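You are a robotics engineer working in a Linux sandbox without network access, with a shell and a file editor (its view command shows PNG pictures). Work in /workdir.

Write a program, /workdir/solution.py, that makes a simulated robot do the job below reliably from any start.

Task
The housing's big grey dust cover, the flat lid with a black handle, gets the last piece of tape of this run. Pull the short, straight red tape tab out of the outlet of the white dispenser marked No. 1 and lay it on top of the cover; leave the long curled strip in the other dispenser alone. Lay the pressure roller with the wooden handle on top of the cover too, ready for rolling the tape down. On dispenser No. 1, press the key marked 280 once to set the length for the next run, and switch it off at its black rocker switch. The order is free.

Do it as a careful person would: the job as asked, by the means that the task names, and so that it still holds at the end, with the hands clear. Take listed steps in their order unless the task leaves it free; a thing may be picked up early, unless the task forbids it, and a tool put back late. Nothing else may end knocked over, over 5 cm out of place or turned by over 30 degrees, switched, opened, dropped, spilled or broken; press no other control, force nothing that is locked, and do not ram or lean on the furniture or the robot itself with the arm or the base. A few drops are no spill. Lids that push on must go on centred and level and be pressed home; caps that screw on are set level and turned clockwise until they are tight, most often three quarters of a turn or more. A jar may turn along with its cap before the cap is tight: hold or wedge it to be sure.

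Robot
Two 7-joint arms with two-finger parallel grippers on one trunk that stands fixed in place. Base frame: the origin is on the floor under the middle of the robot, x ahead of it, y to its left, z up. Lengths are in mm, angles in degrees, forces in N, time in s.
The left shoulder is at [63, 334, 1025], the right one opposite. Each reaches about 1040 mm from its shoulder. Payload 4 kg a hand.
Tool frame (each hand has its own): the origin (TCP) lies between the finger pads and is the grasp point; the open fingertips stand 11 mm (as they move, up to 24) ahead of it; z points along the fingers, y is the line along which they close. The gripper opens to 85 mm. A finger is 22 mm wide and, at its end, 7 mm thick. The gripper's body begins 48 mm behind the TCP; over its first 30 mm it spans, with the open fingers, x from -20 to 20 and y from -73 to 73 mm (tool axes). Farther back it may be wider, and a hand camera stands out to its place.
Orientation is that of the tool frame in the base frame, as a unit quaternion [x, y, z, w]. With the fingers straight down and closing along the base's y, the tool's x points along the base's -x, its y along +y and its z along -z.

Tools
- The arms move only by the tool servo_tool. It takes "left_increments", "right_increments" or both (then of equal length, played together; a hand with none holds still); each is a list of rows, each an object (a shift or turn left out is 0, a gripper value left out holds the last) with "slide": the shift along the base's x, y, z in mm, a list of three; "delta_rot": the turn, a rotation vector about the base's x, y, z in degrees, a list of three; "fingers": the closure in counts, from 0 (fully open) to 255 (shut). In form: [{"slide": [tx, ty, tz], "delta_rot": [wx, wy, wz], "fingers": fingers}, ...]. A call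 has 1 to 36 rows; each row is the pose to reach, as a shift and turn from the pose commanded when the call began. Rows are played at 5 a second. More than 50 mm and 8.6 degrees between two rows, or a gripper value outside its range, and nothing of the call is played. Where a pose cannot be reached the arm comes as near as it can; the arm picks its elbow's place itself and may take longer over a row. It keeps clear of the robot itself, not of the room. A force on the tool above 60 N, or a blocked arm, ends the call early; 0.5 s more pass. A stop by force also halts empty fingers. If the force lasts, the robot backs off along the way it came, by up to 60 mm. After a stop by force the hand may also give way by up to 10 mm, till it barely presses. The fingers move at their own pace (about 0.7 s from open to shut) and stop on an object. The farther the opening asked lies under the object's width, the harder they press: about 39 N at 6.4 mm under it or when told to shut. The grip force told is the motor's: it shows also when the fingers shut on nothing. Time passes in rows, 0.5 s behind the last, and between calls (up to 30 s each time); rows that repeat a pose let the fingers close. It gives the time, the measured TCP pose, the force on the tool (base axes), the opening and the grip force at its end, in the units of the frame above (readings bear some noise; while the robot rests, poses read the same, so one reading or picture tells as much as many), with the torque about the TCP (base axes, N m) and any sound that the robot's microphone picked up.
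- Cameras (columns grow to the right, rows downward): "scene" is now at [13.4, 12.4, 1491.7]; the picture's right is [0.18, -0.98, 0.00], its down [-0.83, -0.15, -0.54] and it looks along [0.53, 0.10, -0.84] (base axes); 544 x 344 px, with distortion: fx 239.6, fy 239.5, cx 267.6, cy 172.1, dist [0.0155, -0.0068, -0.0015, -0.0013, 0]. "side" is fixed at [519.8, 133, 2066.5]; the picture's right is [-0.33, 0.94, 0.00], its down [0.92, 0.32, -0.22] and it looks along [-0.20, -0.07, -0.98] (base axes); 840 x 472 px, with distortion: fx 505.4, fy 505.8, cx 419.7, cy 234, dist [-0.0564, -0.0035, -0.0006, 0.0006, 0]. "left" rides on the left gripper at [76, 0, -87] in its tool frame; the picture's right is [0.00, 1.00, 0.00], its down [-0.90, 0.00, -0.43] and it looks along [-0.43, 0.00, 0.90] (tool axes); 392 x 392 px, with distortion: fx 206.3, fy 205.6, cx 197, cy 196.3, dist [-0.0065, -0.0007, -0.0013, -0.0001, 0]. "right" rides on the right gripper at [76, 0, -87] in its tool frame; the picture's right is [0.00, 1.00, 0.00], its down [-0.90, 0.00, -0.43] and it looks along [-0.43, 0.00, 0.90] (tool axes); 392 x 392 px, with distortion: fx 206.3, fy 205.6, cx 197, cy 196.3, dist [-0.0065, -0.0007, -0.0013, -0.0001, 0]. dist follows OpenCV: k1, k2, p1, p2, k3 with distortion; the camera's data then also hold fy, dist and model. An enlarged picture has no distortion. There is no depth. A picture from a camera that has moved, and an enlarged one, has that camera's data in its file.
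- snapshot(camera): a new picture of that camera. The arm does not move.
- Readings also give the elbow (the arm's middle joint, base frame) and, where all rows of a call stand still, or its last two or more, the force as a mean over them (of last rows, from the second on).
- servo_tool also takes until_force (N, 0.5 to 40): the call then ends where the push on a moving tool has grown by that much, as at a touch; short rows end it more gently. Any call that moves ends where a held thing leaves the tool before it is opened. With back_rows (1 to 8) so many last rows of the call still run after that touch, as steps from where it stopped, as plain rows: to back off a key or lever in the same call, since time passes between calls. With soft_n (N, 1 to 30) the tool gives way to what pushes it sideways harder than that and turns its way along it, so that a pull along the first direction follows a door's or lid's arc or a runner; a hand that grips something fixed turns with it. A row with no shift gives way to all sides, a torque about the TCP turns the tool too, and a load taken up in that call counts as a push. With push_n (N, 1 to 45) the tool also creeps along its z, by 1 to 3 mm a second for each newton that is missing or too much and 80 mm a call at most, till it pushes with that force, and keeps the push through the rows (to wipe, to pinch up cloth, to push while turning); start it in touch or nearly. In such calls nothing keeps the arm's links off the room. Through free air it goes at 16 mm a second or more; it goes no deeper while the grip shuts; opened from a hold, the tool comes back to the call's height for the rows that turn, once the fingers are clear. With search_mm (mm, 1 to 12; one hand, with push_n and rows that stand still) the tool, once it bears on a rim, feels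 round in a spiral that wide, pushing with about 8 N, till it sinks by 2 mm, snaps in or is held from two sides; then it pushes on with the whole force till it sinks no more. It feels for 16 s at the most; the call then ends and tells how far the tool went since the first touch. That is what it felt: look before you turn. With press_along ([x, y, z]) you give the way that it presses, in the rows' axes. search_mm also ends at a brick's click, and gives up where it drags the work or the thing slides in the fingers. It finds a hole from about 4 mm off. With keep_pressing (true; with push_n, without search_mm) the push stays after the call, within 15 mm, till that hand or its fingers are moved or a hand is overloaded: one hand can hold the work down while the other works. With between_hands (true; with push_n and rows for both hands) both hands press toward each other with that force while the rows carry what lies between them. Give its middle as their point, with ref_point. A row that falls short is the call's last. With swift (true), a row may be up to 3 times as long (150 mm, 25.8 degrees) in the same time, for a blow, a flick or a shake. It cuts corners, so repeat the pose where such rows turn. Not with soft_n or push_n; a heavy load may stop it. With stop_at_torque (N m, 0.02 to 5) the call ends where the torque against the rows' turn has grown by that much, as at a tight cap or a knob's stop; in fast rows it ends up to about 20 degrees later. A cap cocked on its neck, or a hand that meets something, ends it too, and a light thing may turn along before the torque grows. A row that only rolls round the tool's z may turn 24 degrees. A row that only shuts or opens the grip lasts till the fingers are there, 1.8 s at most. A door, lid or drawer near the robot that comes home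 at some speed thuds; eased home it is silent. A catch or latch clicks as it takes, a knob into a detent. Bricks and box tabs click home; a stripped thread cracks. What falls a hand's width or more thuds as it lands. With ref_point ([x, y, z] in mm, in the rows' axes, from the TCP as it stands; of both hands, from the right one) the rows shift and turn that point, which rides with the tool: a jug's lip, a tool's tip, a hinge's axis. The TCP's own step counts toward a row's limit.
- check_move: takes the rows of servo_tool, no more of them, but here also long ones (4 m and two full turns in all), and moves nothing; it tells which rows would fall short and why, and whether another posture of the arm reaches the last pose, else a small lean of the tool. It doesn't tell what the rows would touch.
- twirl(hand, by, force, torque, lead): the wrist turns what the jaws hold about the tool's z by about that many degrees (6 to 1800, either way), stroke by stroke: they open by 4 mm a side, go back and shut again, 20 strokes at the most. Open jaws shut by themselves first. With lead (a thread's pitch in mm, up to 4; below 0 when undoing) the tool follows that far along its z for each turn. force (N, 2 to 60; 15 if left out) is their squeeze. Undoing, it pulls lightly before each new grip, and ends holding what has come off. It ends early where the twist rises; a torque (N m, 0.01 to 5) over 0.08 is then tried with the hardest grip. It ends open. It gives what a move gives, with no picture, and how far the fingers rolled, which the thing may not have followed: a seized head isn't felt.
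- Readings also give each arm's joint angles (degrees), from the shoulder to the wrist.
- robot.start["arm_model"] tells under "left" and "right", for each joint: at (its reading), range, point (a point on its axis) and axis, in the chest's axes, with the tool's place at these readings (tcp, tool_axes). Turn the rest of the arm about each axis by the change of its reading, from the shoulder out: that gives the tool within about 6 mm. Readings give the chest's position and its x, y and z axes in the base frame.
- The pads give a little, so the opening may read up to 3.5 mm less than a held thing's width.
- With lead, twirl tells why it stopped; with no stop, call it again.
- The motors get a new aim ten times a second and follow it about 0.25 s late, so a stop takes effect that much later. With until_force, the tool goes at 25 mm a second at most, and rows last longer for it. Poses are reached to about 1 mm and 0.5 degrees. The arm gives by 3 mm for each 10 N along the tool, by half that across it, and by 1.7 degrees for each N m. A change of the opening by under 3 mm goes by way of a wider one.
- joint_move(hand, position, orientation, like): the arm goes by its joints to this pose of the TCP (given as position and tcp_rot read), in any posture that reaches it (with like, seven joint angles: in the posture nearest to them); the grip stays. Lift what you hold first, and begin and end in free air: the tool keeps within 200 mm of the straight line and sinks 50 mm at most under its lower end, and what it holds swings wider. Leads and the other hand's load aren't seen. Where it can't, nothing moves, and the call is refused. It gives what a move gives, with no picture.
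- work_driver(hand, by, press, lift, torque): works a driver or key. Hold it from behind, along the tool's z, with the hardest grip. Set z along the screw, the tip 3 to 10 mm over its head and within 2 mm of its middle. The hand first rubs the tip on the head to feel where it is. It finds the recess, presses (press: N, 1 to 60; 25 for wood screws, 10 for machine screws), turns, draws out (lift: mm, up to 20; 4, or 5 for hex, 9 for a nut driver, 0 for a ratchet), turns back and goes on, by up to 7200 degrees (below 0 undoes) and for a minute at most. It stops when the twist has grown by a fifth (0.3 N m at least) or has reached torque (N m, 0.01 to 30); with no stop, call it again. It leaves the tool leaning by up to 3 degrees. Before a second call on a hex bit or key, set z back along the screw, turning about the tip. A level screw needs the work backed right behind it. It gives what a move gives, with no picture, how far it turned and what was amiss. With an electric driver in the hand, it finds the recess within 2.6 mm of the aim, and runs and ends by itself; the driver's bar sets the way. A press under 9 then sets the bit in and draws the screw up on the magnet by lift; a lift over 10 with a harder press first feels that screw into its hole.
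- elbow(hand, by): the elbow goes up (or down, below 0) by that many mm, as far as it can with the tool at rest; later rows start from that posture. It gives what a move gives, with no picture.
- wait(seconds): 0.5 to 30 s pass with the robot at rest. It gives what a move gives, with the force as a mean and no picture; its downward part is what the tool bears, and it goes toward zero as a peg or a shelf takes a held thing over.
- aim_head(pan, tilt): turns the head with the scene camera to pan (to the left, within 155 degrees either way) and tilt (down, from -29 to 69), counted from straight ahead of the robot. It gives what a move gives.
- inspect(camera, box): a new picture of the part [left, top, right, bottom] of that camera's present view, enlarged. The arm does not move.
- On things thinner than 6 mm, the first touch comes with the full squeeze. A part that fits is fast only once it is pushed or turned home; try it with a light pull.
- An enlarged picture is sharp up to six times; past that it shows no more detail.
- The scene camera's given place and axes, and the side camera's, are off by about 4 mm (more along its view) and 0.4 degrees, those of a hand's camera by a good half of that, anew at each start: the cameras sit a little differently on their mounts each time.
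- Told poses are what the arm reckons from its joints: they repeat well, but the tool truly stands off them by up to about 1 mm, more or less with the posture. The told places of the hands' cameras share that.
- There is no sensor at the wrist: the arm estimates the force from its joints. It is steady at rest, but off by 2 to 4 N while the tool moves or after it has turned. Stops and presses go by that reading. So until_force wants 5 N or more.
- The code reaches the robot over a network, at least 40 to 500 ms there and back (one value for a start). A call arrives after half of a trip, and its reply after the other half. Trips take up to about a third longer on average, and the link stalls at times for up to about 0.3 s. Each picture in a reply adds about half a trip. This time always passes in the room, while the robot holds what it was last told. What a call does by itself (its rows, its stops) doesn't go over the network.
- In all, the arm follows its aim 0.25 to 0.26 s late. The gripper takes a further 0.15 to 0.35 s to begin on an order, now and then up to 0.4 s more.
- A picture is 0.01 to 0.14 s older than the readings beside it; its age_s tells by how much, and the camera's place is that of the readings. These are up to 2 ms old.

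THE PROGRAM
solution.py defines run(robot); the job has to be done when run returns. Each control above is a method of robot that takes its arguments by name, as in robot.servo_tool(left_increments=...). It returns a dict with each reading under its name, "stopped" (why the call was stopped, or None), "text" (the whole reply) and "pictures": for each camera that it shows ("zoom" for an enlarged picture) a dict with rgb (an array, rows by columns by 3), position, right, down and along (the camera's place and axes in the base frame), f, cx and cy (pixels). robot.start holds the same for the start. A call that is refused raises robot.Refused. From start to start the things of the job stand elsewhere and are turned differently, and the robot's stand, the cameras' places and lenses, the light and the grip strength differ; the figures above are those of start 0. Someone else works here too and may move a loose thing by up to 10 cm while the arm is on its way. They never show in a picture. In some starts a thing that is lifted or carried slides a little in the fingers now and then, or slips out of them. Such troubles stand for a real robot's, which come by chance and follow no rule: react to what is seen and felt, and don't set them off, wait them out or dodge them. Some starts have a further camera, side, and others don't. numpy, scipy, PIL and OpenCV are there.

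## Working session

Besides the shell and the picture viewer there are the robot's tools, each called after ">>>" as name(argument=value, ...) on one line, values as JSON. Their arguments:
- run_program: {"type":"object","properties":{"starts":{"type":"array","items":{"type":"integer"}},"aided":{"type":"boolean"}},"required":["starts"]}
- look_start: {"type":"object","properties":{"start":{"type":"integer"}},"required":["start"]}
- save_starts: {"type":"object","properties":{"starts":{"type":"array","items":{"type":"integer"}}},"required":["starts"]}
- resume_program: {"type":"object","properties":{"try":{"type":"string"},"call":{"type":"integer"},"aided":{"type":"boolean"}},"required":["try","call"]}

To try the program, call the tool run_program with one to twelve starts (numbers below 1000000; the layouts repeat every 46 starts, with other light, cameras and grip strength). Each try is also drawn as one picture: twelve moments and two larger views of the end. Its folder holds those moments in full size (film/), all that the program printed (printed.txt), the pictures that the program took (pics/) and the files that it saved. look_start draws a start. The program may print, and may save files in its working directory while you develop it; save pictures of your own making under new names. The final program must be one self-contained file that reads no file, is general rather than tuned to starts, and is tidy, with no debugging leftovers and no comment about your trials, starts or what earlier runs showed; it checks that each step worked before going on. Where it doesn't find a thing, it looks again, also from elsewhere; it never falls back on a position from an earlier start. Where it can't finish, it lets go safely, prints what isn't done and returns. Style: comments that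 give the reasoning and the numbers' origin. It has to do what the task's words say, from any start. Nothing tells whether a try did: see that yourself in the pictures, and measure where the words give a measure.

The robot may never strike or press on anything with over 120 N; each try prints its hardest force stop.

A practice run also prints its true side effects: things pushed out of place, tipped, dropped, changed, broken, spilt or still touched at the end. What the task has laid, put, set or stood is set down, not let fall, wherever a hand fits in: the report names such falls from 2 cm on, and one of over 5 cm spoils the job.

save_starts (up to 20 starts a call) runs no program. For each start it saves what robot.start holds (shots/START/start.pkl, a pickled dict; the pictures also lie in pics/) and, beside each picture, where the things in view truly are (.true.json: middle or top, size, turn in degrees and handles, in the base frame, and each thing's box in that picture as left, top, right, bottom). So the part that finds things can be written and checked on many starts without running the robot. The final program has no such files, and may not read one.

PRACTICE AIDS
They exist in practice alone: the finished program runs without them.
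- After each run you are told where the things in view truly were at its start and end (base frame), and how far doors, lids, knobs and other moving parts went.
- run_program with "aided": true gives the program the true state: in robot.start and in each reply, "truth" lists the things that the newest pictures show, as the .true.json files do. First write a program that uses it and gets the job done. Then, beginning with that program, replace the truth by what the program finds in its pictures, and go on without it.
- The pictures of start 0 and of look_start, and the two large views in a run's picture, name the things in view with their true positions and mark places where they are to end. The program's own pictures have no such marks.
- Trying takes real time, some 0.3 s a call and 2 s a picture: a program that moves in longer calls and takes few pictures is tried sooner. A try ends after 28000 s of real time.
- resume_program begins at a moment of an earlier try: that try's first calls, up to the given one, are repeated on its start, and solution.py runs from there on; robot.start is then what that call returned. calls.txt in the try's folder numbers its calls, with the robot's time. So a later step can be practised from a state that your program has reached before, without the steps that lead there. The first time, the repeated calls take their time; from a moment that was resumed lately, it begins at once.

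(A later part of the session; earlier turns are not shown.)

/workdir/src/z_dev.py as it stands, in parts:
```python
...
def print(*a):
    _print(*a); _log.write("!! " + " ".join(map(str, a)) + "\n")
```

>>> run_program(starts=[32,33,34,35,36,37,38], aided=false)

```text
start 32: the program ran to its end; ended at 252 s after 116 calls; force stops 0; side effects: none; picture: runs/031_start32/film.png
truly, at the start (base frame, mm): tape tab middle [361.0, -209.0, 859.0], its own corners [[330.0, -203.0, 856.0], [333.0, -223.0, 856.0], [392.0, -215.0, 860.0], [389.0, -195.0, 860.0]], 100% lying open; dust cover middle [519.0, 397.0, 805.0], turned -91.0 degrees; pressure roller middle [482.0, -55.0, 793.0], turned 0.0 degrees; first dispenser short length key middle [475.0, -252.0, 936.0], slid to -0.0 (shut 0.0, open 2.0); first dispenser power switch middle [412.0, -261.0, 939.0], turned to 7.0 degrees (shut -7.0, open 7.0); first dispenser roller knob middle [408.0, -203.0, 946.0], turned to 70.0 degrees (shut -70.0, open 70.0); first dispenser feed key middle [437.0, -257.0, 936.0], slid to -0.0 (shut 0.0, open 2.0); first dispenser tab length key middle [456.0, -255.0, 936.0], slid to -0.0 (shut 0.0, open 2.0); second dispenser roller knob middle [426.0, -343.0, 946.0], turned to 70.0 degrees (shut -70.0, open 70.0); first dispenser long length key middle [494.0, -250.0, 936.0], slid to -0.0 (shut 0.0, open 2.0); first dispenser mode switch middle [548.0, -243.0, 939.0], turned to -7.0 degrees (shut -7.0, open 7.0); second dispenser power switch middle [430.0, -401.0, 939.0], turned to 7.0 degrees (shut -7.0, open 7.0); second dispenser feed key middle [455.0, -397.0, 936.0], slid to -0.0 (shut 0.0, open 2.0); second dispenser tab length key middle [474.0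, -395.0, 936.0], slid to -0.0 (shut 0.0, open 2.0); second dispenser short length key middle [493.0, -392.0, 936.0], slid to -0.0 (shut 0.0, open 2.0); second dispenser long length key middle [512.0, -390.0, 936.0], slid to -0.0 (shut 0.0, open 2.0)
truly, at the end (base frame, mm): tape tab middle [430.0, 290.0, 783.0], its own corners [[400.0, 299.0, 783.0], [400.0, 279.0, 783.0], [460.0, 281.0, 783.0], [459.0, 301.0, 783.0]], 100% lying open; dust cover middle [519.0, 397.0, 806.0], turned -91.0 degrees; pressure roller middle [505.0, 171.0, 797.0], turned 27.0 degrees; first dispenser short length key middle [475.0, -252.0, 936.0], slid to -0.0 (shut 0.0, open 2.0); first dispenser power switch middle [412.0, -261.0, 939.0], turned to -7.0 degrees (shut -7.0, open 7.0); second dispenser power switch middle [430.0, -401.0, 939.0], turned to 7.0 degrees (shut -7.0, open 7.0); second dispenser roller knob middle [426.0, -343.0, 946.0], turned to 70.0 degrees (shut -70.0, open 70.0); second dispenser feed key middle [455.0, -397.0, 936.0], slid to -0.0 (shut 0.0, open 2.0); second dispenser tab length key middle [474.0, -395.0, 936.0], slid to -0.0 (shut 0.0, open 2.0); second dispenser short length key middle [493.0, -392.0, 936.0], slid to -0.0 (shut 0.0, open 2.0); second dispenser long length key middle [512.0, -390.0, 936.0], slid to -0.0 (shut 0.0, open 2.0); first dispenser feed key middle [437.0, -257.0, 936.0], slid to -0.0 (shut 0.0, open 2.0); first dispenser tab length key middle [456.0, -255.0, 936.0], slid to -0.0 (shut 0.0, open 2.0); first dispenser roller knob middle [408.0, -203.0, 946.0], turned to 70.0 degrees (shut -70.0, open 70.0); first dispenser long length key middle [494.0, -250.0, 936.0], slid to -0.0 (shut 0.0, open 2.0); second dispenser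 mode switch middle [566.0, -383.0, 939.0], turned to -7.0 degrees (shut -7.0, open 7.0)
truly, parts that move: first dispenser short length key slides from 0 (shut) to 2 (open) mm: -0 at the start, -0 to -0 on the way, -0 at the end; first dispenser power switch turns from -7 (shut) to 7 (open) degrees: 7 at the start, -7 to 7 on the way, -7 at the end; first dispenser roller knob turns from -70 (shut) to 70 (open) degrees: 70 at the start, 70 to 70 on the way, 70 at the end; first dispenser feed key slides from 0 (shut) to 2 (open) mm: -0 at the start, -0 to -0 on the way, -0 at the end; first dispenser tab length key slides from 0 (shut) to 2 (open) mm: -0 at the start, -0 to -0 on the way, -0 at the end; second dispenser roller knob turns from -70 (shut) to 70 (open) degrees: 70 at the start, 70 to 70 on the way, 70 at the end; first dispenser long length key slides from 0 (shut) to 2 (open) mm: -0 at the start, -0 to -0 on the way, -0 at the end; first dispenser mode switch turns from -7 (shut) to 7 (open) degrees: -7 at the start, -7 to -7 on the way, -7 at the end
All done.

start 33: the program ran to its end; ended at 204 s after 116 calls; force stops 0; side effects: none; picture: runs/031_start33/film.png
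truly, at the start (base frame, mm): tape tab middle [361.0, -209.0, 859.0], its own corners [[330.0, -203.0, 856.0], [333.0, -223.0, 856.0], [392.0, -215.0, 860.0], [389.0, -195.0, 860.0]], 100% lying open; dust cover middle [528.0, 404.0, 806.0], turned -89.0 degrees; pressure roller middle [482.0, -55.0, 793.0], turned 0.0 degrees; first dispenser short length key middle [475.0, -252.0, 936.0], slid to -0.0 (shut 0.0, open 2.0); first dispenser power switch middle [412.0, -261.0, 939.0], turned to 7.0 degrees (shut -7.0, open 7.0); first dispenser roller knob middle [408.0, -203.0, 946.0], turned to 70.0 degrees (shut -70.0, open 70.0); first dispenser feed key middle [437.0, -257.0, 936.0], slid to -0.0 (shut 0.0, open 2.0); first dispenser tab length key middle [456.0, -255.0, 936.0], slid to -0.0 (shut 0.0, open 2.0); second dispenser roller knob middle [426.0, -343.0, 946.0], turned to 70.0 degrees (shut -70.0, open 70.0); first dispenser long length key middle [494.0, -250.0, 936.0], slid to -0.0 (shut 0.0, open 2.0); first dispenser mode switch middle [548.0, -243.0, 939.0], turned to -7.0 degrees (shut -7.0, open 7.0); second dispenser power switch middle [430.0, -401.0, 939.0], turned to 7.0 degrees (shut -7.0, open 7.0); second dispenser feed key middle [455.0, -397.0, 936.0], slid to -0.0 (shut 0.0, open 2.0); second dispenser tab length key middle [474.0, -395.0, 936.0], slid to -0.0 (shut 0.0, open 2.0); first dispenser reel hub middle [565.0, -188.0, 910.0], turned to 0.0 degrees (shut 0.0, open 360.0); second dispenser short length key middle [493.0, -392.0, 936.0], slid to -0.0 (shut 0.0, open 2.0)
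truly, at the end (base frame, mm): tape tab middle [432.0, 287.0, 784.0], its own corners [[402.0, 296.0, 784.0], [404.0, 276.0, 784.0], [461.0, 277.0, 784.0], [462.0, 297.0, 784.0]], 100% lying open; dust cover middle [528.0, 404.0, 806.0], turned -89.0 degrees; pressure roller middle [576.0, 193.0, 797.0], turned 32.0 degrees; first dispenser short length key middle [475.0, -252.0, 936.0], slid to -0.0 (shut 0.0, open 2.0); first dispenser power switch middle [412.0, -261.0, 939.0], turned to -7.0 degrees (shut -7.0, open 7.0); second dispenser power switch middle [430.0, -401.0, 939.0], turned to 7.0 degrees (shut -7.0, open 7.0); second dispenser roller knob middle [426.0, -343.0, 946.0], turned to 70.0 degrees (shut -70.0, open 70.0); second dispenser feed key middle [455.0, -397.0, 936.0], slid to -0.0 (shut 0.0, open 2.0); second dispenser tab length key middle [474.0, -395.0, 936.0], slid to -0.0 (shut 0.0, open 2.0); second dispenser short length key middle [493.0, -392.0, 936.0], slid to -0.0 (shut 0.0, open 2.0); second dispenser long length key middle [512.0, -390.0, 936.0], slid to -0.0 (shut 0.0, open 2.0); first dispenser feed key middle [437.0, -257.0, 936.0], slid to -0.0 (shut 0.0, open 2.0); first dispenser tab length key middle [456.0, -255.0, 936.0], slid to -0.0 (shut 0.0, open 2.0); first dispenser roller knob middle [408.0, -203.0, 946.0], turned to 70.0 degrees (shut -70.0, open 70.0); second dispenser mode switch middle [566.0, -383.0, 939.0], turned to -7.0 degrees (shut -7.0, open 7.0); first dispenser long length key middle [494.0, -250.0, 936.0], slid to -0.0 (shut 0.0, open 2.0)
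truly, parts that move: first dispenser short length key slides from 0 (shut) to 2 (open) mm: -0 at the start, -0 to -0 on the way, -0 at the end; first dispenser power switch turns from -7 (shut) to 7 (open) degrees: 7 at the start, -7 to 7 on the way, -7 at the end; first dispenser roller knob turns from -70 (shut) to 70 (open) degrees: 70 at the start, 70 to 70 on the way, 70 at the end; first dispenser feed key slides from 0 (shut) to 2 (open) mm: -0 at the start, -0 to -0 on the way, -0 at the end; first dispenser tab length key slides from 0 (shut) to 2 (open) mm: -0 at the start, -0 to -0 on the way, -0 at the end; second dispenser roller knob turns from -70 (shut) to 70 (open) degrees: 70 at the start, 70 to 70 on the way, 70 at the end; first dispenser long length key slides from 0 (shut) to 2 (open) mm: -0 at the start, -0 to -0 on the way, -0 at the end; first dispenser mode switch turns from -7 (shut) to 7 (open) degrees: -7 at the start, -7 to -7 on the way, -7 at the end
All done.

start 34: the program ran to its end; ended at 212 s after 116 calls; force stops 0; side effects: none; picture: runs/031_start34/film.png
truly, at the start (base frame, mm): tape tab middle [361.0, -209.0, 859.0], its own corners [[330.0, -203.0, 856.0], [333.0, -223.0, 856.0], [392.0, -215.0, 860.0], [389.0, -195.0, 860.0]], 100% lying open; dust cover middle [540.0, 439.0, 806.0], turned 87.0 degrees; pressure roller middle [475.0, -31.0, 793.0], turned -160.0 degrees; first dispenser short length key middle [475.0, -252.0, 936.0], slid to -0.0 (shut 0.0, open 2.0); first dispenser power switch middle [412.0, -261.0, 939.0], turned to 7.0 degrees (shut -7.0, open 7.0); first dispenser roller knob middle [408.0, -203.0, 946.0], turned to 70.0 degrees (shut -70.0, open 70.0);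 first dispenser feed key middle [437.0, -257.0, 936.0], slid to -0.0 (shut 0.0, open 2.0); first dispenser tab length key middle [456.0, -255.0, 936.0], slid to -0.0 (shut 0.0, open 2.0); first dispenser long length key middle [494.0, -250.0, 936.0], slid to -0.0 (shut 0.0, open 2.0); second dispenser roller knob middle [426.0, -343.0, 946.0], turned to 70.0 degrees (shut -70.0, open 70.0); first dispenser mode switch middle [548.0, -243.0, 939.0], turned to -7.0 degrees (shut -7.0, open 7.0); first dispenser reel hub middle [565.0, -188.0, 910.0], turned to 0.0 degrees (shut 0.0, open 360.0); first tape dispenser middle [483.0, -209.0, 857.0], turned -82.0 degrees; second dispenser power switch middle [430.0, -401.0, 939.0], turned to 7.0 degrees (shut -7.0, open 7.0); second dispenser feed key middle [455.0, -397.0, 936.0], slid to -0.0 (shut 0.0, open 2.0); second dispenser tab length key middle [474.0, -395.0, 936.0], slid to -0.0 (shut 0.0, open 2.0)
truly, at the end (base frame, mm): tape tab middle [448.0, 346.0, 784.0], its own corners [[420.0, 358.0, 784.0], [419.0, 338.0, 784.0], [475.0, 332.0, 784.0], [478.0, 352.0, 784.0]], 100% lying open; dust cover middle [540.0, 439.0, 806.0], turned 87.0 degrees; pressure roller middle [520.0, 222.0, 797.0], turned -159.0 degrees; first dispenser short length key middle [475.0, -252.0, 936.0], slid to -0.0 (shut 0.0, open 2.0); first dispenser power switch middle [412.0, -261.0, 939.0], turned to -7.0 degrees (shut -7.0, open 7.0); second dispenser power switch middle [430.0, -401.0, 939.0], turned to 7.0 degrees (shut -7.0, open 7.0); second dispenser roller knob middle [426.0, -343.0, 946.0], turned to 70.0 degrees (shut -70.0, open 70.0); second dispenser feed key middle [455.0, -397.0, 936.0], slid to -0.0 (shut 0.0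, open 2.0); second dispenser tab length key middle [474.0, -395.0, 936.0], slid to -0.0 (shut 0.0, open 2.0); second dispenser short length key middle [493.0, -392.0, 936.0], slid to -0.0 (shut 0.0, open 2.0); second dispenser long length key middle [512.0, -390.0, 936.0], slid to -0.0 (shut 0.0, open 2.0); first dispenser feed key middle [437.0, -257.0, 936.0], slid to -0.0 (shut 0.0, open 2.0); first dispenser tab length key middle [456.0, -255.0, 936.0], slid to -0.0 (shut 0.0, open 2.0); first dispenser roller knob middle [408.0, -203.0, 946.0], turned to 70.0 degrees (shut -70.0, open 70.0); second dispenser mode switch middle [566.0, -383.0, 939.0], turned to -7.0 degrees (shut -7.0, open 7.0); first dispenser long length key middle [494.0, -250.0, 936.0], slid to -0.0 (shut 0.0, open 2.0)
truly, parts that move: first dispenser short length key slides from 0 (shut) to 2 (open) mm: -0 at the start, -0 to -0 on the way, -0 at the end; first dispenser power switch turns from -7 (shut) to 7 (open) degrees: 7 at the start, -7 to 7 on the way, -7 at the end; first dispenser roller knob turns from -70 (shut) to 70 (open) degrees: 70 at the start, 70 to 70 on the way, 70 at the end; first dispenser feed key slides from 0 (shut) to 2 (open) mm: -0 at the start, -0 to -0 on the way, -0 at the end; first dispenser tab length key slides from 0 (shut) to 2 (open) mm: -0 at the start, -0 to -0 on the way, -0 at the end; first dispenser long length key slides from 0 (shut) to 2 (open) mm: -0 at the start, -0 to -0 on the way, -0 at the end; second dispenser roller knob turns from -70 (shut) to 70 (open) degrees: 70 at the start, 70 to 70 on the way, 70 at the end; first dispenser mode switch turns from -7 (shut) to 7 (open) degrees: -7 at the start, -7 to -7 on the way, -7 at the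 end
All done.

start 35: the program ran to its end; ended at 239 s after 116 calls; force stops 0; side effects: none; picture: runs/031_start35/film.png
truly, at the start (base frame, mm): tape tab middle [361.0, -209.0, 859.0], its own corners [[330.0, -203.0, 856.0], [333.0, -223.0, 856.0], [392.0, -215.0, 860.0], [389.0, -195.0, 860.0]], 100% lying open; dust cover middle [570.0, 350.0, 806.0], turned -90.0 degrees; pressure roller middle [466.0, -74.0, 793.0], turned -173.0 degrees; first dispenser short length key middle [475.0, -252.0, 936.0], slid to -0.0 (shut 0.0, open 2.0); first dispenser power switch middle [412.0, -261.0, 939.0], turned to 7.0 degrees (shut -7.0, open 7.0); first dispenser roller knob middle [408.0, -203.0, 946.0], turned to 70.0 degrees (shut -70.0, open 70.0); first dispenser feed key middle [437.0, -257.0, 936.0], slid to -0.0 (shut 0.0, open 2.0); first dispenser tab length key middle [456.0, -255.0, 936.0], slid to -0.0 (shut 0.0, open 2.0); second dispenser roller knob middle [426.0, -343.0, 946.0], turned to 70.0 degrees (shut -70.0, open 70.0); first dispenser long length key middle [494.0, -250.0, 936.0], slid to -0.0 (shut 0.0, open 2.0); first dispenser mode switch middle [548.0, -243.0, 939.0], turned to -7.0 degrees (shut -7.0, open 7.0); second dispenser power switch middle [430.0, -401.0, 939.0], turned to 7.0 degrees (shut -7.0, open 7.0); second dispenser feed key middle [455.0, -397.0, 936.0], slid to -0.0 (shut 0.0, open 2.0); second dispenser tab length key middle [474.0, -395.0, 936.0], slid to -0.0 (shut 0.0, open 2.0); first dispenser reel hub middle [565.0, -188.0, 910.0], turned to 0.0 degrees (shut 0.0, open 360.0); second dispenser short length key middle [493.0, -392.0, 936.0], slid to -0.0 (shut 0.0, open 2.0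)
truly, at the end (base frame, mm): tape tab middle [477.0, 238.0, 783.0], its own corners [[447.0, 248.0, 783.0], [447.0, 228.0, 783.0], [506.0, 228.0, 783.0], [507.0, 248.0, 783.0]], 100% lying open; dust cover middle [570.0, 350.0, 806.0], turned -90.0 degrees; pressure roller middle [558.0, 126.0, 796.0], turned -154.0 degrees; first dispenser short length key middle [475.0, -252.0, 936.0], slid to -0.0 (shut 0.0, open 2.0); first dispenser power switch middle [412.0, -261.0, 939.0], turned to -7.0 degrees (shut -7.0, open 7.0); second dispenser power switch middle [430.0, -401.0, 939.0], turned to 7.0 degrees (shut -7.0, open 7.0); second dispenser roller knob middle [426.0, -343.0, 946.0], turned to 70.0 degrees (shut -70.0, open 70.0); second dispenser feed key middle [455.0, -397.0, 936.0], slid to -0.0 (shut 0.0, open 2.0); second dispenser tab length key middle [474.0, -395.0, 936.0], slid to -0.0 (shut 0.0, open 2.0); second dispenser short length key middle [493.0, -392.0, 936.0], slid to -0.0 (shut 0.0, open 2.0); second dispenser long length key middle [512.0, -390.0, 936.0], slid to -0.0 (shut 0.0, open 2.0); first dispenser feed key middle [437.0, -257.0, 936.0], slid to -0.0 (shut 0.0, open 2.0); first dispenser tab length key middle [456.0, -255.0, 936.0], slid to -0.0 (shut 0.0, open 2.0); first dispenser roller knob middle [408.0, -203.0, 946.0], turned to 70.0 degrees (shut -70.0, open 70.0); first dispenser long length key middle [494.0, -250.0, 936.0], slid to -0.0 (shut 0.0, open 2.0); second dispenser mode switch middle [566.0, -383.0, 939.0], turned to -7.0 degrees (shut -7.0, open 7.0)
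truly, parts that move: first dispenser short length key slides from 0 (shut) to 2 (open) mm: -0 at the start, -0 to -0 on the way, -0 at the end; first dispenser power switch turns from -7 (shut) to 7 (open) degrees: 7 at the start, -7 to 7 on the way, -7 at the end; first dispenser roller knob turns from -70 (shut) to 70 (open) degrees: 70 at the start, 70 to 70 on the way, 70 at the end; first dispenser feed key slides from 0 (shut) to 2 (open) mm: -0 at the start, -0 to -0 on the way, -0 at the end; first dispenser tab length key slides from 0 (shut) to 2 (open) mm: -0 at the start, -0 to -0 on the way, -0 at the end; second dispenser roller knob turns from -70 (shut) to 70 (open) degrees: 70 at the start, 70 to 70 on the way, 70 at the end; first dispenser long length key slides from 0 (shut) to 2 (open) mm: -0 at the start, -0 to -0 on the way, -0 at the end; first dispenser mode switch turns from -7 (shut) to 7 (open) degrees: -7 at the start, -7 to -7 on the way, -7 at the end
All done.

start 36: the program ran to its end; ended at 203 s after 116 calls; force stops 0; side effects: none; picture: runs/031_start36/film.png
truly, at the start (base frame, mm): tape tab middle [311.0, -209.0, 859.0], its own corners [[280.0, -203.0, 856.0], [283.0, -223.0, 856.0], [342.0, -215.0, 860.0], [339.0, -195.0, 860.0]], 100% lying open; dust cover middle [476.0, 410.0, 805.0], turned -87.0 degrees; pressure roller middle [432.0, -55.0, 793.0], turned 0.0 degrees; first dispenser short length key middle [425.0, -252.0, 936.0], slid to -0.0 (shut 0.0, open 2.0); first dispenser power switch middle [362.0, -261.0, 939.0], turned to 7.0 degrees (shut -7.0, open 7.0); first dispenser roller knob middle [358.0, -203.0, 946.0], turned to 70.0 degrees (shut -70.0, open 70.0); first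 dispenser feed key middle [387.0, -257.0, 936.0], slid to -0.0 (shut 0.0, open 2.0); first dispenser tab length key middle [406.0, -255.0, 936.0], slid to -0.0 (shut 0.0, open 2.0); first dispenser long length key middle [444.0, -250.0, 936.0], slid to -0.0 (shut 0.0, open 2.0); second dispenser roller knob middle [376.0, -343.0, 946.0], turned to 70.0 degrees (shut -70.0, open 70.0); first dispenser mode switch middle [498.0, -243.0, 939.0], turned to -7.0 degrees (shut -7.0, open 7.0); first dispenser reel hub middle [515.0, -188.0, 910.0], turned to 0.0 degrees (shut 0.0, open 360.0); second dispenser power switch middle [380.0, -401.0, 939.0], turned to 7.0 degrees (shut -7.0, open 7.0); first tape dispenser middle [433.0, -209.0, 857.0], turned -82.0 degrees; second dispenser feed key middle [405.0, -397.0, 936.0], slid to -0.0 (shut 0.0, open 2.0); second dispenser tab length key middle [424.0, -395.0, 936.0], slid to -0.0 (shut 0.0, open 2.0)
truly, at the end (base frame, mm): tape tab middle [387.0, 299.0, 783.0], its own corners [[357.0, 308.0, 783.0], [358.0, 288.0, 783.0], [418.0, 290.0, 783.0], [417.0, 310.0, 783.0]], 100% lying open; dust cover middle [476.0, 410.0, 805.0], turned -87.0 degrees; pressure roller middle [554.0, 223.0, 796.0], turned 39.0 degrees; first dispenser short length key middle [425.0, -252.0, 936.0], slid to -0.0 (shut 0.0, open 2.0); first dispenser power switch middle [362.0, -261.0, 939.0], turned to -7.0 degrees (shut -7.0, open 7.0); second dispenser power switch middle [380.0, -401.0, 939.0], turned to 7.0 degrees (shut -7.0, open 7.0); second dispenser roller knob middle [376.0, -343.0, 946.0], turned to 70.0 degrees (shut -70.0, open 70.0); second dispenser feed key middle [405.0, -397.0, 936.0], slid to -0.0 (shut 0.0, open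 2.0); second dispenser tab length key middle [424.0, -395.0, 936.0], slid to -0.0 (shut 0.0, open 2.0); second dispenser short length key middle [443.0, -392.0, 936.0], slid to -0.0 (shut 0.0, open 2.0); second dispenser long length key middle [462.0, -390.0, 936.0], slid to -0.0 (shut 0.0, open 2.0); first dispenser feed key middle [387.0, -257.0, 936.0], slid to -0.0 (shut 0.0, open 2.0); first dispenser tab length key middle [406.0, -255.0, 936.0], slid to -0.0 (shut 0.0, open 2.0); second dispenser mode switch middle [516.0, -383.0, 939.0], turned to -7.0 degrees (shut -7.0, open 7.0); first dispenser long length key middle [444.0, -250.0, 936.0], slid to -0.0 (shut 0.0, open 2.0); first dispenser roller knob middle [358.0, -203.0, 946.0], turned to 70.0 degrees (shut -70.0, open 70.0)
truly, parts that move: first dispenser short length key slides from 0 (shut) to 2 (open) mm: -0 at the start, -0 to -0 on the way, -0 at the end; first dispenser power switch turns from -7 (shut) to 7 (open) degrees: 7 at the start, -7 to 7 on the way, -7 at the end; first dispenser roller knob turns from -70 (shut) to 70 (open) degrees: 70 at the start, 70 to 70 on the way, 70 at the end; first dispenser feed key slides from 0 (shut) to 2 (open) mm: -0 at the start, -0 to -0 on the way, -0 at the end; first dispenser tab length key slides from 0 (shut) to 2 (open) mm: -0 at the start, -0 to -0 on the way, -0 at the end; first dispenser long length key slides from 0 (shut) to 2 (open) mm: -0 at the start, -0 to -0 on the way, -0 at the end; second dispenser roller knob turns from -70 (shut) to 70 (open) degrees: 70 at the start, 70 to 70 on the way, 70 at the end; first dispenser mode switch turns from -7 (shut) to 7 (open) degrees: -7 at the start, -7 to -7 on the way, -7 at the end
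All done.

start 37: the program ran to its end; ended at 222 s after 122 calls; force stops 0; side effects: none; picture: runs/031_start37/film.png
truly, at the start (base frame, mm): tape tab middle [361.0, -159.0, 859.0], its own corners [[330.0, -153.0, 856.0], [333.0, -173.0, 856.0], [392.0, -165.0, 860.0], [389.0, -145.0, 860.0]], 100% lying open; dust cover middle [535.0, 439.0, 806.0], turned 90.0 degrees; pressure roller middle [471.0, -16.0, 793.0], turned -167.0 degrees; first dispenser short length key middle [475.0, -202.0, 936.0], slid to -0.0 (shut 0.0, open 2.0); first dispenser power switch middle [412.0, -211.0, 939.0], turned to 7.0 degrees (shut -7.0, open 7.0); first dispenser roller knob middle [408.0, -153.0, 946.0], turned to 70.0 degrees (shut -70.0, open 70.0); first dispenser feed key middle [437.0, -207.0, 936.0], slid to -0.0 (shut 0.0, open 2.0); first dispenser tab length key middle [456.0, -205.0, 936.0], slid to -0.0 (shut 0.0, open 2.0); second dispenser roller knob middle [426.0, -293.0, 946.0], turned to 70.0 degrees (shut -70.0, open 70.0); first dispenser long length key middle [494.0, -200.0, 936.0], slid to -0.0 (shut 0.0, open 2.0); first dispenser mode switch middle [548.0, -193.0, 939.0], turned to -7.0 degrees (shut -7.0, open 7.0); second dispenser power switch middle [430.0, -351.0, 939.0], turned to 7.0 degrees (shut -7.0, open 7.0); second dispenser feed key middle [455.0, -347.0, 936.0], slid to -0.0 (shut 0.0, open 2.0); second dispenser tab length key middle [474.0, -345.0, 936.0], slid to -0.0 (shut 0.0, open 2.0); second dispenser short length key middle [493.0, -342.0, 936.0], slid to -0.0 (shut 0.0, open 2.0); second dispenser long length key middle [512.0, -340.0, 936.0], slid to -0.0 (shut 0.0, open 2.0)
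truly, at the end (base frame, mm): tape tab middle [438.0, 333.0, 784.0], its own corners [[409.0, 342.0, 784.0], [410.0, 322.0, 784.0], [466.0, 322.0, 784.0], [468.0, 342.0, 784.0]], 100% lying open; dust cover middle [535.0, 439.0, 806.0], turned 90.0 degrees; pressure roller middle [526.0, 218.0, 797.0], turned -152.0 degrees; first dispenser short length key middle [475.0, -202.0, 936.0], slid to -0.0 (shut 0.0, open 2.0); first dispenser power switch middle [412.0, -211.0, 939.0], turned to -7.0 degrees (shut -7.0, open 7.0); second dispenser power switch middle [430.0, -351.0, 939.0], turned to 7.0 degrees (shut -7.0, open 7.0); second dispenser roller knob middle [426.0, -293.0, 946.0], turned to 70.0 degrees (shut -70.0, open 70.0); second dispenser feed key middle [455.0, -347.0, 936.0], slid to -0.0 (shut 0.0, open 2.0); second dispenser tab length key middle [474.0, -345.0, 936.0], slid to -0.0 (shut 0.0, open 2.0); second dispenser short length key middle [493.0, -342.0, 936.0], slid to -0.0 (shut 0.0, open 2.0); second dispenser long length key middle [512.0, -340.0, 936.0], slid to -0.0 (shut 0.0, open 2.0); first dispenser feed key middle [437.0, -207.0, 936.0], slid to -0.0 (shut 0.0, open 2.0); second dispenser mode switch middle [566.0, -333.0, 939.0], turned to -7.0 degrees (shut -7.0, open 7.0); first dispenser tab length key middle [456.0, -205.0, 936.0], slid to -0.0 (shut 0.0, open 2.0); first dispenser roller knob middle [408.0, -153.0, 946.0], turned to 70.0 degrees (shut -70.0, open 70.0); first dispenser long length key middle [494.0, -200.0, 936.0], slid to -0.0 (shut 0.0, open 2.0)
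truly, parts that move: first dispenser short length key slides from 0 (shut) to 2 (open) mm: -0 at the start, -0 to -0 on the way, -0 at the end; first dispenser power switch turns from -7 (shut) to 7 (open) degrees: 7 at the start, -7 to 7 on the way, -7 at the end; first dispenser roller knob turns from -70 (shut) to 70 (open) degrees: 70 at the start, 70 to 70 on the way, 70 at the end; first dispenser feed key slides from 0 (shut) to 2 (open) mm: -0 at the start, -0 to -0 on the way, -0 at the end; first dispenser tab length key slides from 0 (shut) to 2 (open) mm: -0 at the start, -0 to -0 on the way, -0 at the end; second dispenser roller knob turns from -70 (shut) to 70 (open) degrees: 70 at the start, 70 to 70 on the way, 70 at the end; first dispenser long length key slides from 0 (shut) to 2 (open) mm: -0 at the start, -0 to -0 on the way, -0 at the end; first dispenser mode switch turns from -7 (shut) to 7 (open) degrees: -7 at the start, -7 to -7 on the way, -7 at the end
All done.

start 38: the program ran to its end; ended at 236 s after 116 calls; force stops 0; side effects: none; picture: runs/031_start38/film.png
truly, at the start (base frame, mm): tape tab middle [411.0, -159.0, 859.0], its own corners [[380.0, -153.0, 856.0], [383.0, -173.0, 856.0], [442.0, -165.0, 860.0], [439.0, -145.0, 860.0]], 100% lying open; dust cover middle [589.0, 460.0, 806.0], turned -86.0 degrees; pressure roller middle [521.0, 42.0, 793.0], turned 5.0 degrees; first dispenser short length key middle [525.0, -202.0, 936.0], slid to -0.0 (shut 0.0, open 2.0); first dispenser power switch middle [462.0, -211.0, 939.0], turned to 7.0 degrees (shut -7.0, open 7.0); first dispenser roller knob middle [458.0, -153.0, 946.0], turned to 70.0 degrees (shut -70.0, open 70.0); first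 dispenser feed key middle [487.0, -207.0, 936.0], slid to -0.0 (shut 0.0, open 2.0); first dispenser tab length key middle [506.0, -205.0, 936.0], slid to -0.0 (shut 0.0, open 2.0); second dispenser roller knob middle [476.0, -293.0, 946.0], turned to 70.0 degrees (shut -70.0, open 70.0); first dispenser long length key middle [544.0, -200.0, 936.0], slid to -0.0 (shut 0.0, open 2.0); second dispenser power switch middle [480.0, -351.0, 939.0], turned to 7.0 degrees (shut -7.0, open 7.0); first dispenser mode switch middle [598.0, -193.0, 939.0], turned to -7.0 degrees (shut -7.0, open 7.0); second dispenser feed key middle [505.0, -347.0, 936.0], slid to -0.0 (shut 0.0, open 2.0); second dispenser tab length key middle [524.0, -345.0, 936.0], slid to -0.0 (shut 0.0, open 2.0); second dispenser short length key middle [543.0, -342.0, 936.0], slid to -0.0 (shut 0.0, open 2.0); first tape dispenser middle [533.0, -159.0, 857.0], turned -82.0 degrees
truly, at the end (base frame, mm): tape tab middle [510.0, 349.0, 784.0], its own corners [[480.0, 357.0, 784.0], [482.0, 337.0, 783.0], [539.0, 341.0, 783.0], [539.0, 361.0, 784.0]], 100% lying open; dust cover middle [589.0, 460.0, 806.0], turned -86.0 degrees; pressure roller middle [593.0, 236.0, 796.0], turned 30.0 degrees; first dispenser short length key middle [525.0, -202.0, 936.0], slid to -0.0 (shut 0.0, open 2.0); first dispenser power switch middle [462.0, -211.0, 939.0], turned to -7.0 degrees (shut -7.0, open 7.0); second dispenser power switch middle [480.0, -351.0, 939.0], turned to 7.0 degrees (shut -7.0, open 7.0); second dispenser roller knob middle [476.0, -293.0, 946.0], turned to 70.0 degrees (shut -70.0, open 70.0); second dispenser feed key middle [505.0, -347.0, 936.0], slid to -0.0 (shut 0.0, open 2.0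); second dispenser tab length key middle [524.0, -345.0, 936.0], slid to -0.0 (shut 0.0, open 2.0); second dispenser short length key middle [543.0, -342.0, 936.0], slid to -0.0 (shut 0.0, open 2.0); second dispenser long length key middle [562.0, -340.0, 936.0], slid to -0.0 (shut 0.0, open 2.0); first dispenser feed key middle [487.0, -207.0, 936.0], slid to -0.0 (shut 0.0, open 2.0); first dispenser tab length key middle [506.0, -205.0, 936.0], slid to -0.0 (shut 0.0, open 2.0); first dispenser roller knob middle [458.0, -153.0, 946.0], turned to 70.0 degrees (shut -70.0, open 70.0); second dispenser mode switch middle [616.0, -333.0, 939.0], turned to -7.0 degrees (shut -7.0, open 7.0); first dispenser long length key middle [544.0, -200.0, 936.0], slid to -0.0 (shut 0.0, open 2.0)
truly, parts that move: first dispenser short length key slides from 0 (shut) to 2 (open) mm: -0 at the start, -0 to -0 on the way, -0 at the end; first dispenser power switch turns from -7 (shut) to 7 (open) degrees: 7 at the start, -7 to 7 on the way, -7 at the end; first dispenser roller knob turns from -70 (shut) to 70 (open) degrees: 70 at the start, 70 to 70 on the way, 70 at the end; first dispenser feed key slides from 0 (shut) to 2 (open) mm: -0 at the start, -0 to -0 on the way, -0 at the end; first dispenser tab length key slides from 0 (shut) to 2 (open) mm: -0 at the start, -0 to -0 on the way, -0 at the end; second dispenser roller knob turns from -70 (shut) to 70 (open) degrees: 70 at the start, 70 to 70 on the way, 70 at the end; first dispenser long length key slides from 0 (shut) to 2 (open) mm: -0 at the start, -0 to -0 on the way, -0 at the end; second dispenser power switch turns from -7 (shut) to 7 (open) degrees: 7 at the start, 7 to 7 on the way, 7 at the end
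All done.
```

View /workdir/runs/031_start36/film.png

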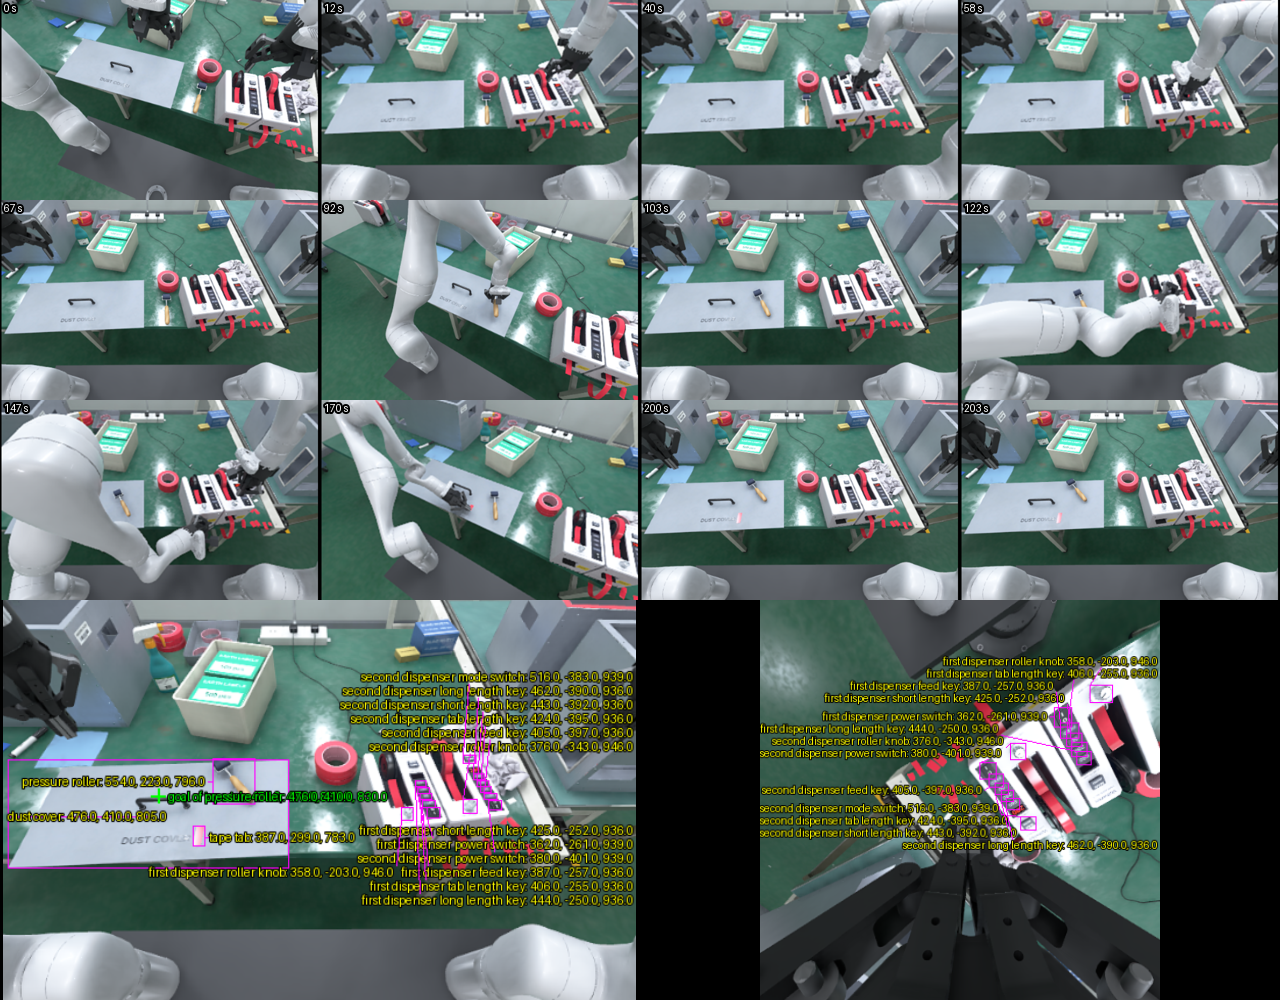

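```bash
cd /workdir && cat runs/031_start36/calls.txt | cut -c1-200 | sed -n 45,120p; ls runs/031_start36/pics | tr '\n' ' '; ls runs/031_start36/film
```

```text
45 66.7 s aim_head
46 66.7 s snapshot
47 68.4 s servo_tool
48 71.6 s servo_tool
49 71.6 s snapshot
50 72.4 s servo_tool
51 77.4 s servo_tool
52 79.2 s servo_tool
53 79.4 s snapshot
54 82.7 s servo_tool
55 84.0 s servo_tool
56 84.1 s snapshot
57 86.5 s servo_tool
58 86.6 s snapshot
59 90.0 s servo_tool
60 91.5 s aim_head
61 91.6 s snapshot
62 95.8 s servo_tool
63 97.2 s servo_tool
64 99.1 s servo_tool
65 101.2 s joint_move
66 102.6 s aim_head
67 102.7 s snapshot
68 104.0 s aim_head
69 104.1 s snapshot
70 105.2 s aim_head
71 105.3 s snapshot
72 107.9 s servo_tool
73 107.9 s snapshot
74 108.0 s inspect
75 108.2 s inspect
76 112.7 s joint_move
77 114.7 s servo_tool
78 121.9 s joint_move
79 121.9 s check_move
80 123.5 s servo_tool
81 129.1 s servo_tool
82 131.1 s servo_tool
83 133.5 s servo_tool
84 133.6 s snapshot
85 133.7 s inspect
86 133.8 s inspect
87 135.6 s servo_tool
88 137.2 s servo_tool
89 142.2 s servo_tool
90 147.1 s servo_tool
91 151.6 s joint_move
92 156.6 s servo_tool
93 158.8 s servo_tool
94 160.2 s aim_head
95 160.2 s snapshot
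96 160.3 s check_move
97 161.5 s servo_tool
98 166.5 s servo_tool
99 169.7 s servo_tool
100 170.8 s servo_tool
101 172.0 s servo_tool
102 173.2 s servo_tool
103 174.5 s servo_tool
104 179.3 s servo_tool
105 180.7 s servo_tool
106 182.1 s servo_tool
107 197.0 s joint_move
108 198.4 s aim_head
109 198.5 s snapshot
110 199.7 s aim_head
111 199.8 s snapshot
112 199.9 s inspect
113 201.0 s aim_head
114 201.1 s snapshot
115 202.4 s aim_head
116 202.5 s snapshot
000_left.json 000_left.png 000_right.json 000_right.png 000_scene.json 000_scene.png 000_side.json 000_side.png 005_scene.json 005_scene.png 007_right.json 007_right.png 008_zoom.json 008_zoom.png 009_zoom.json 009_zoom.png 013_right.json 013_right.png 014_zoom.json 014_zoom.png 018_right.json 018_right.png 019_zoom.json 019_zoom.png 027_right.json 027_right.png 028_zoom.json 028_zoom.png 031_right.json 031_right.png 032_zoom.json 032_zoom.png 038_right.json 038_right.png 039_zoom.json 039_zoom.png 042_right.json 042_right.png 043_zoom.json 043_zoom.png 049_right.json 049_right.png 050_zoom.json 050_zoom.png 054_scene.json 054_scene.png 056_scene.json 056_scene.png 059_left.json 059_left.png 065_left.json 065_left.png 068_left.json 068_left.png 071_left.json 071_left.png 074_scene.json 074_scene.png 082_scene.json 082_scene.png 084_scene.json 084_scene.png 086_scene.json 086_scene.png 088_right.json 088_right.png 089_zoom.json 089_zoom.png 090_zoom.json 090_zoom.png 102_right.json 102_right.png 103_zoom.json 103_zoom.png 104_zoom.json 104_zoom.png 116_scene.json 116_scene.png 133_scene.json 133_scene.png 135_scene.json 135_scene.png 136_zoom.json 136_zoom.png 138_scene.json 138_scene.png 140_scene.json 140_scene.png 00_0s.png
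01_12s.png
02_40s.png
03_58s.png
04_67s.png
05_92s.png
06_103s.png
07_122s.png
08_147s.png
09_170s.png
10_200s.png
11_203s.png
```

```bash
cd /workdir && cp solution.py tmp/solution_v3.py && ls runs/031_start36 && cat exp/base2.py && cat build.sh && for s in 32 33 34 35 36 37 38; do echo $s; tail -n 24 runs/031_start$s/calls.txt | grep -B3 joint_move | tail -n 4 | tr '\n' ';'; echo; done; grep -n "" runs/031_start37/calls.txt | sed -n 44,75p | cut -d: -f2 | tr '\n' ';'
```

```text
calls.txt
film
film.png
pics
printed.txt
solution.py
def setup(robot):
    rig=Rig.__new__(Rig); rig.robot=robot; rig.readings=dict(robot.start)
    class H(Hand):
        def __init__(s,rig,side,rest,yaw,j): s.rig=rig; s.side=side; s.eye_error=np.zeros(3); s.eye=np.array([76,0,-87.]); s.rest,s.rest_joints=(np.array(rest,float),fingers_down(yaw)),j
    rig.left,rig.right=H(rig,'left',(330, 330, 1220), 30, [0, 0, 0, 75, 0, 105, 145]),H(rig,'right',(330, -420, 1200), -30, [-15, 0, 0, 75, 0, 105, 165])
    return rig
def truth(rig,name):
    return next((t for t in rig.readings.get('truth',[]) if t['name']==name),None)

def make_job(robot, disp):
    job=Job.__new__(Job); job.rig=setup(robot); job.left,job.right=job.rig.left,job.rig.right
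    job.bench,job.bench_felt=779.9,True; job.dispenser=disp; job.roller_set_down=job.tab_let_go=False; job.pinch=None
    return job
#!/bin/bash
cd /workdir
cat src/a_head.py src/b_geom.py src/c_vision.py src/d_rig.py src/e_job.py > solution.py
if [ "$1" != final ]; then cat src/z_dev.py >> solution.py; fi
if [ -n "$2" ]; then cat "$2" >> solution.py; fi
python3 -m py_compile solution.py && rm -rf __pycache__ && wc -l solution.py
32
104 224.3 s servo_tool;105 226.0 s servo_tool;106 227.7 s servo_tool;107 242.8 s joint_move;
33
104 178.9 s servo_tool;105 180.5 s servo_tool;106 182.6 s servo_tool;107 198.2 s joint_move;
34
104 187.6 s servo_tool;105 189.1 s servo_tool;106 190.5 s servo_tool;107 205.5 s joint_move;
35
104 212.6 s servo_tool;105 214.2 s servo_tool;106 215.9 s servo_tool;107 230.6 s joint_move;
36
104 179.3 s servo_tool;105 180.7 s servo_tool;106 182.1 s servo_tool;107 197.0 s joint_move;
37
110 199.3 s servo_tool;111 200.7 s servo_tool;112 202.3 s servo_tool;113 215.2 s joint_move;
38
104 211.2 s servo_tool;105 212.8 s servo_tool;106 215.1 s servo_tool;107 227.6 s joint_move;
44 70.1 s snapshot;45 71.5 s aim_head;46 71.7 s snapshot;47 73.2 s servo_tool;48 76.4 s servo_tool;49 76.6 s snapshot;50 77.5 s servo_tool;51 82.5 s servo_tool;52 84.5 s servo_tool;53 84.7 s snapshot;54 87.0 s servo_tool;55 87.1 s snapshot;56 88.7 s servo_tool;57 93.7 s servo_tool;58 95.5 s servo_tool;59 95.7 s snapshot;60 99.0 s servo_tool;61 100.4 s servo_tool;62 100.6 s snapshot;63 103.1 s servo_tool;64 103.2 s snapshot;65 106.2 s servo_tool;66 107.6 s aim_head;67 107.8 s snapshot;68 112.4 s servo_tool;69 113.6 s servo_tool;70 115.4 s servo_tool;71 117.5 s joint_move;72 119.0 s aim_head;73 119.1 s snapshot;74 120.5 s aim_head;75 120.7 s snapshot;
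```

View /workdir/runs/031_start33/film.png

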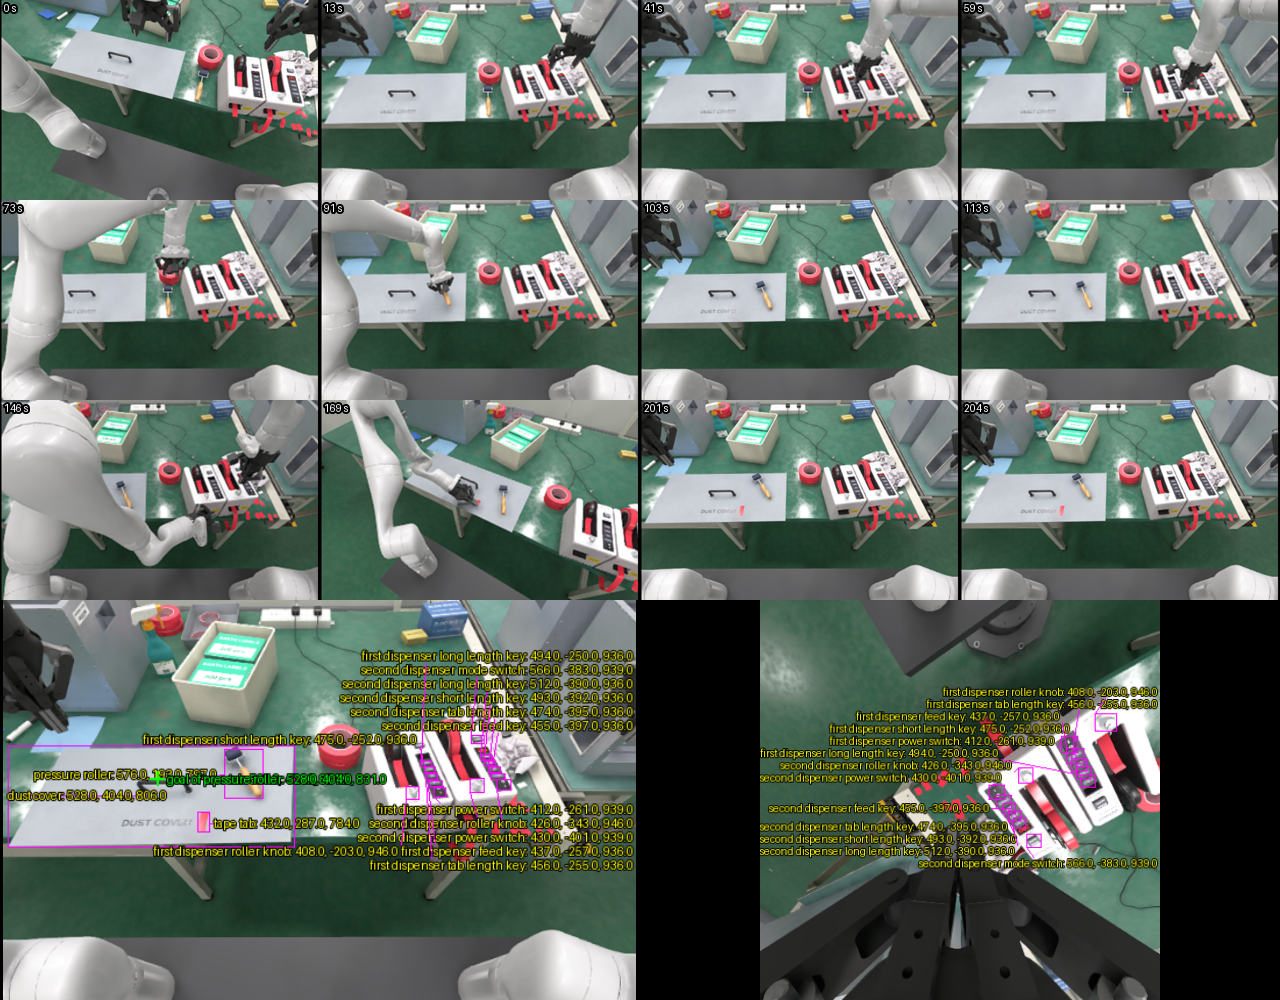

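```bash
cd /workdir && cat > solution.py <<'EOF'
def run(robot):
    s = robot.start
    print({k: s[k] for k in s if k.startswith("left_") or k == "clock"})
    r = robot.snapshot(camera="scene")
    for t in r.get("truth", []):
        if "roller" in t["name"] and "knob" not in t["name"]:
            print(t)
EOF
```

```text
(no output)
```

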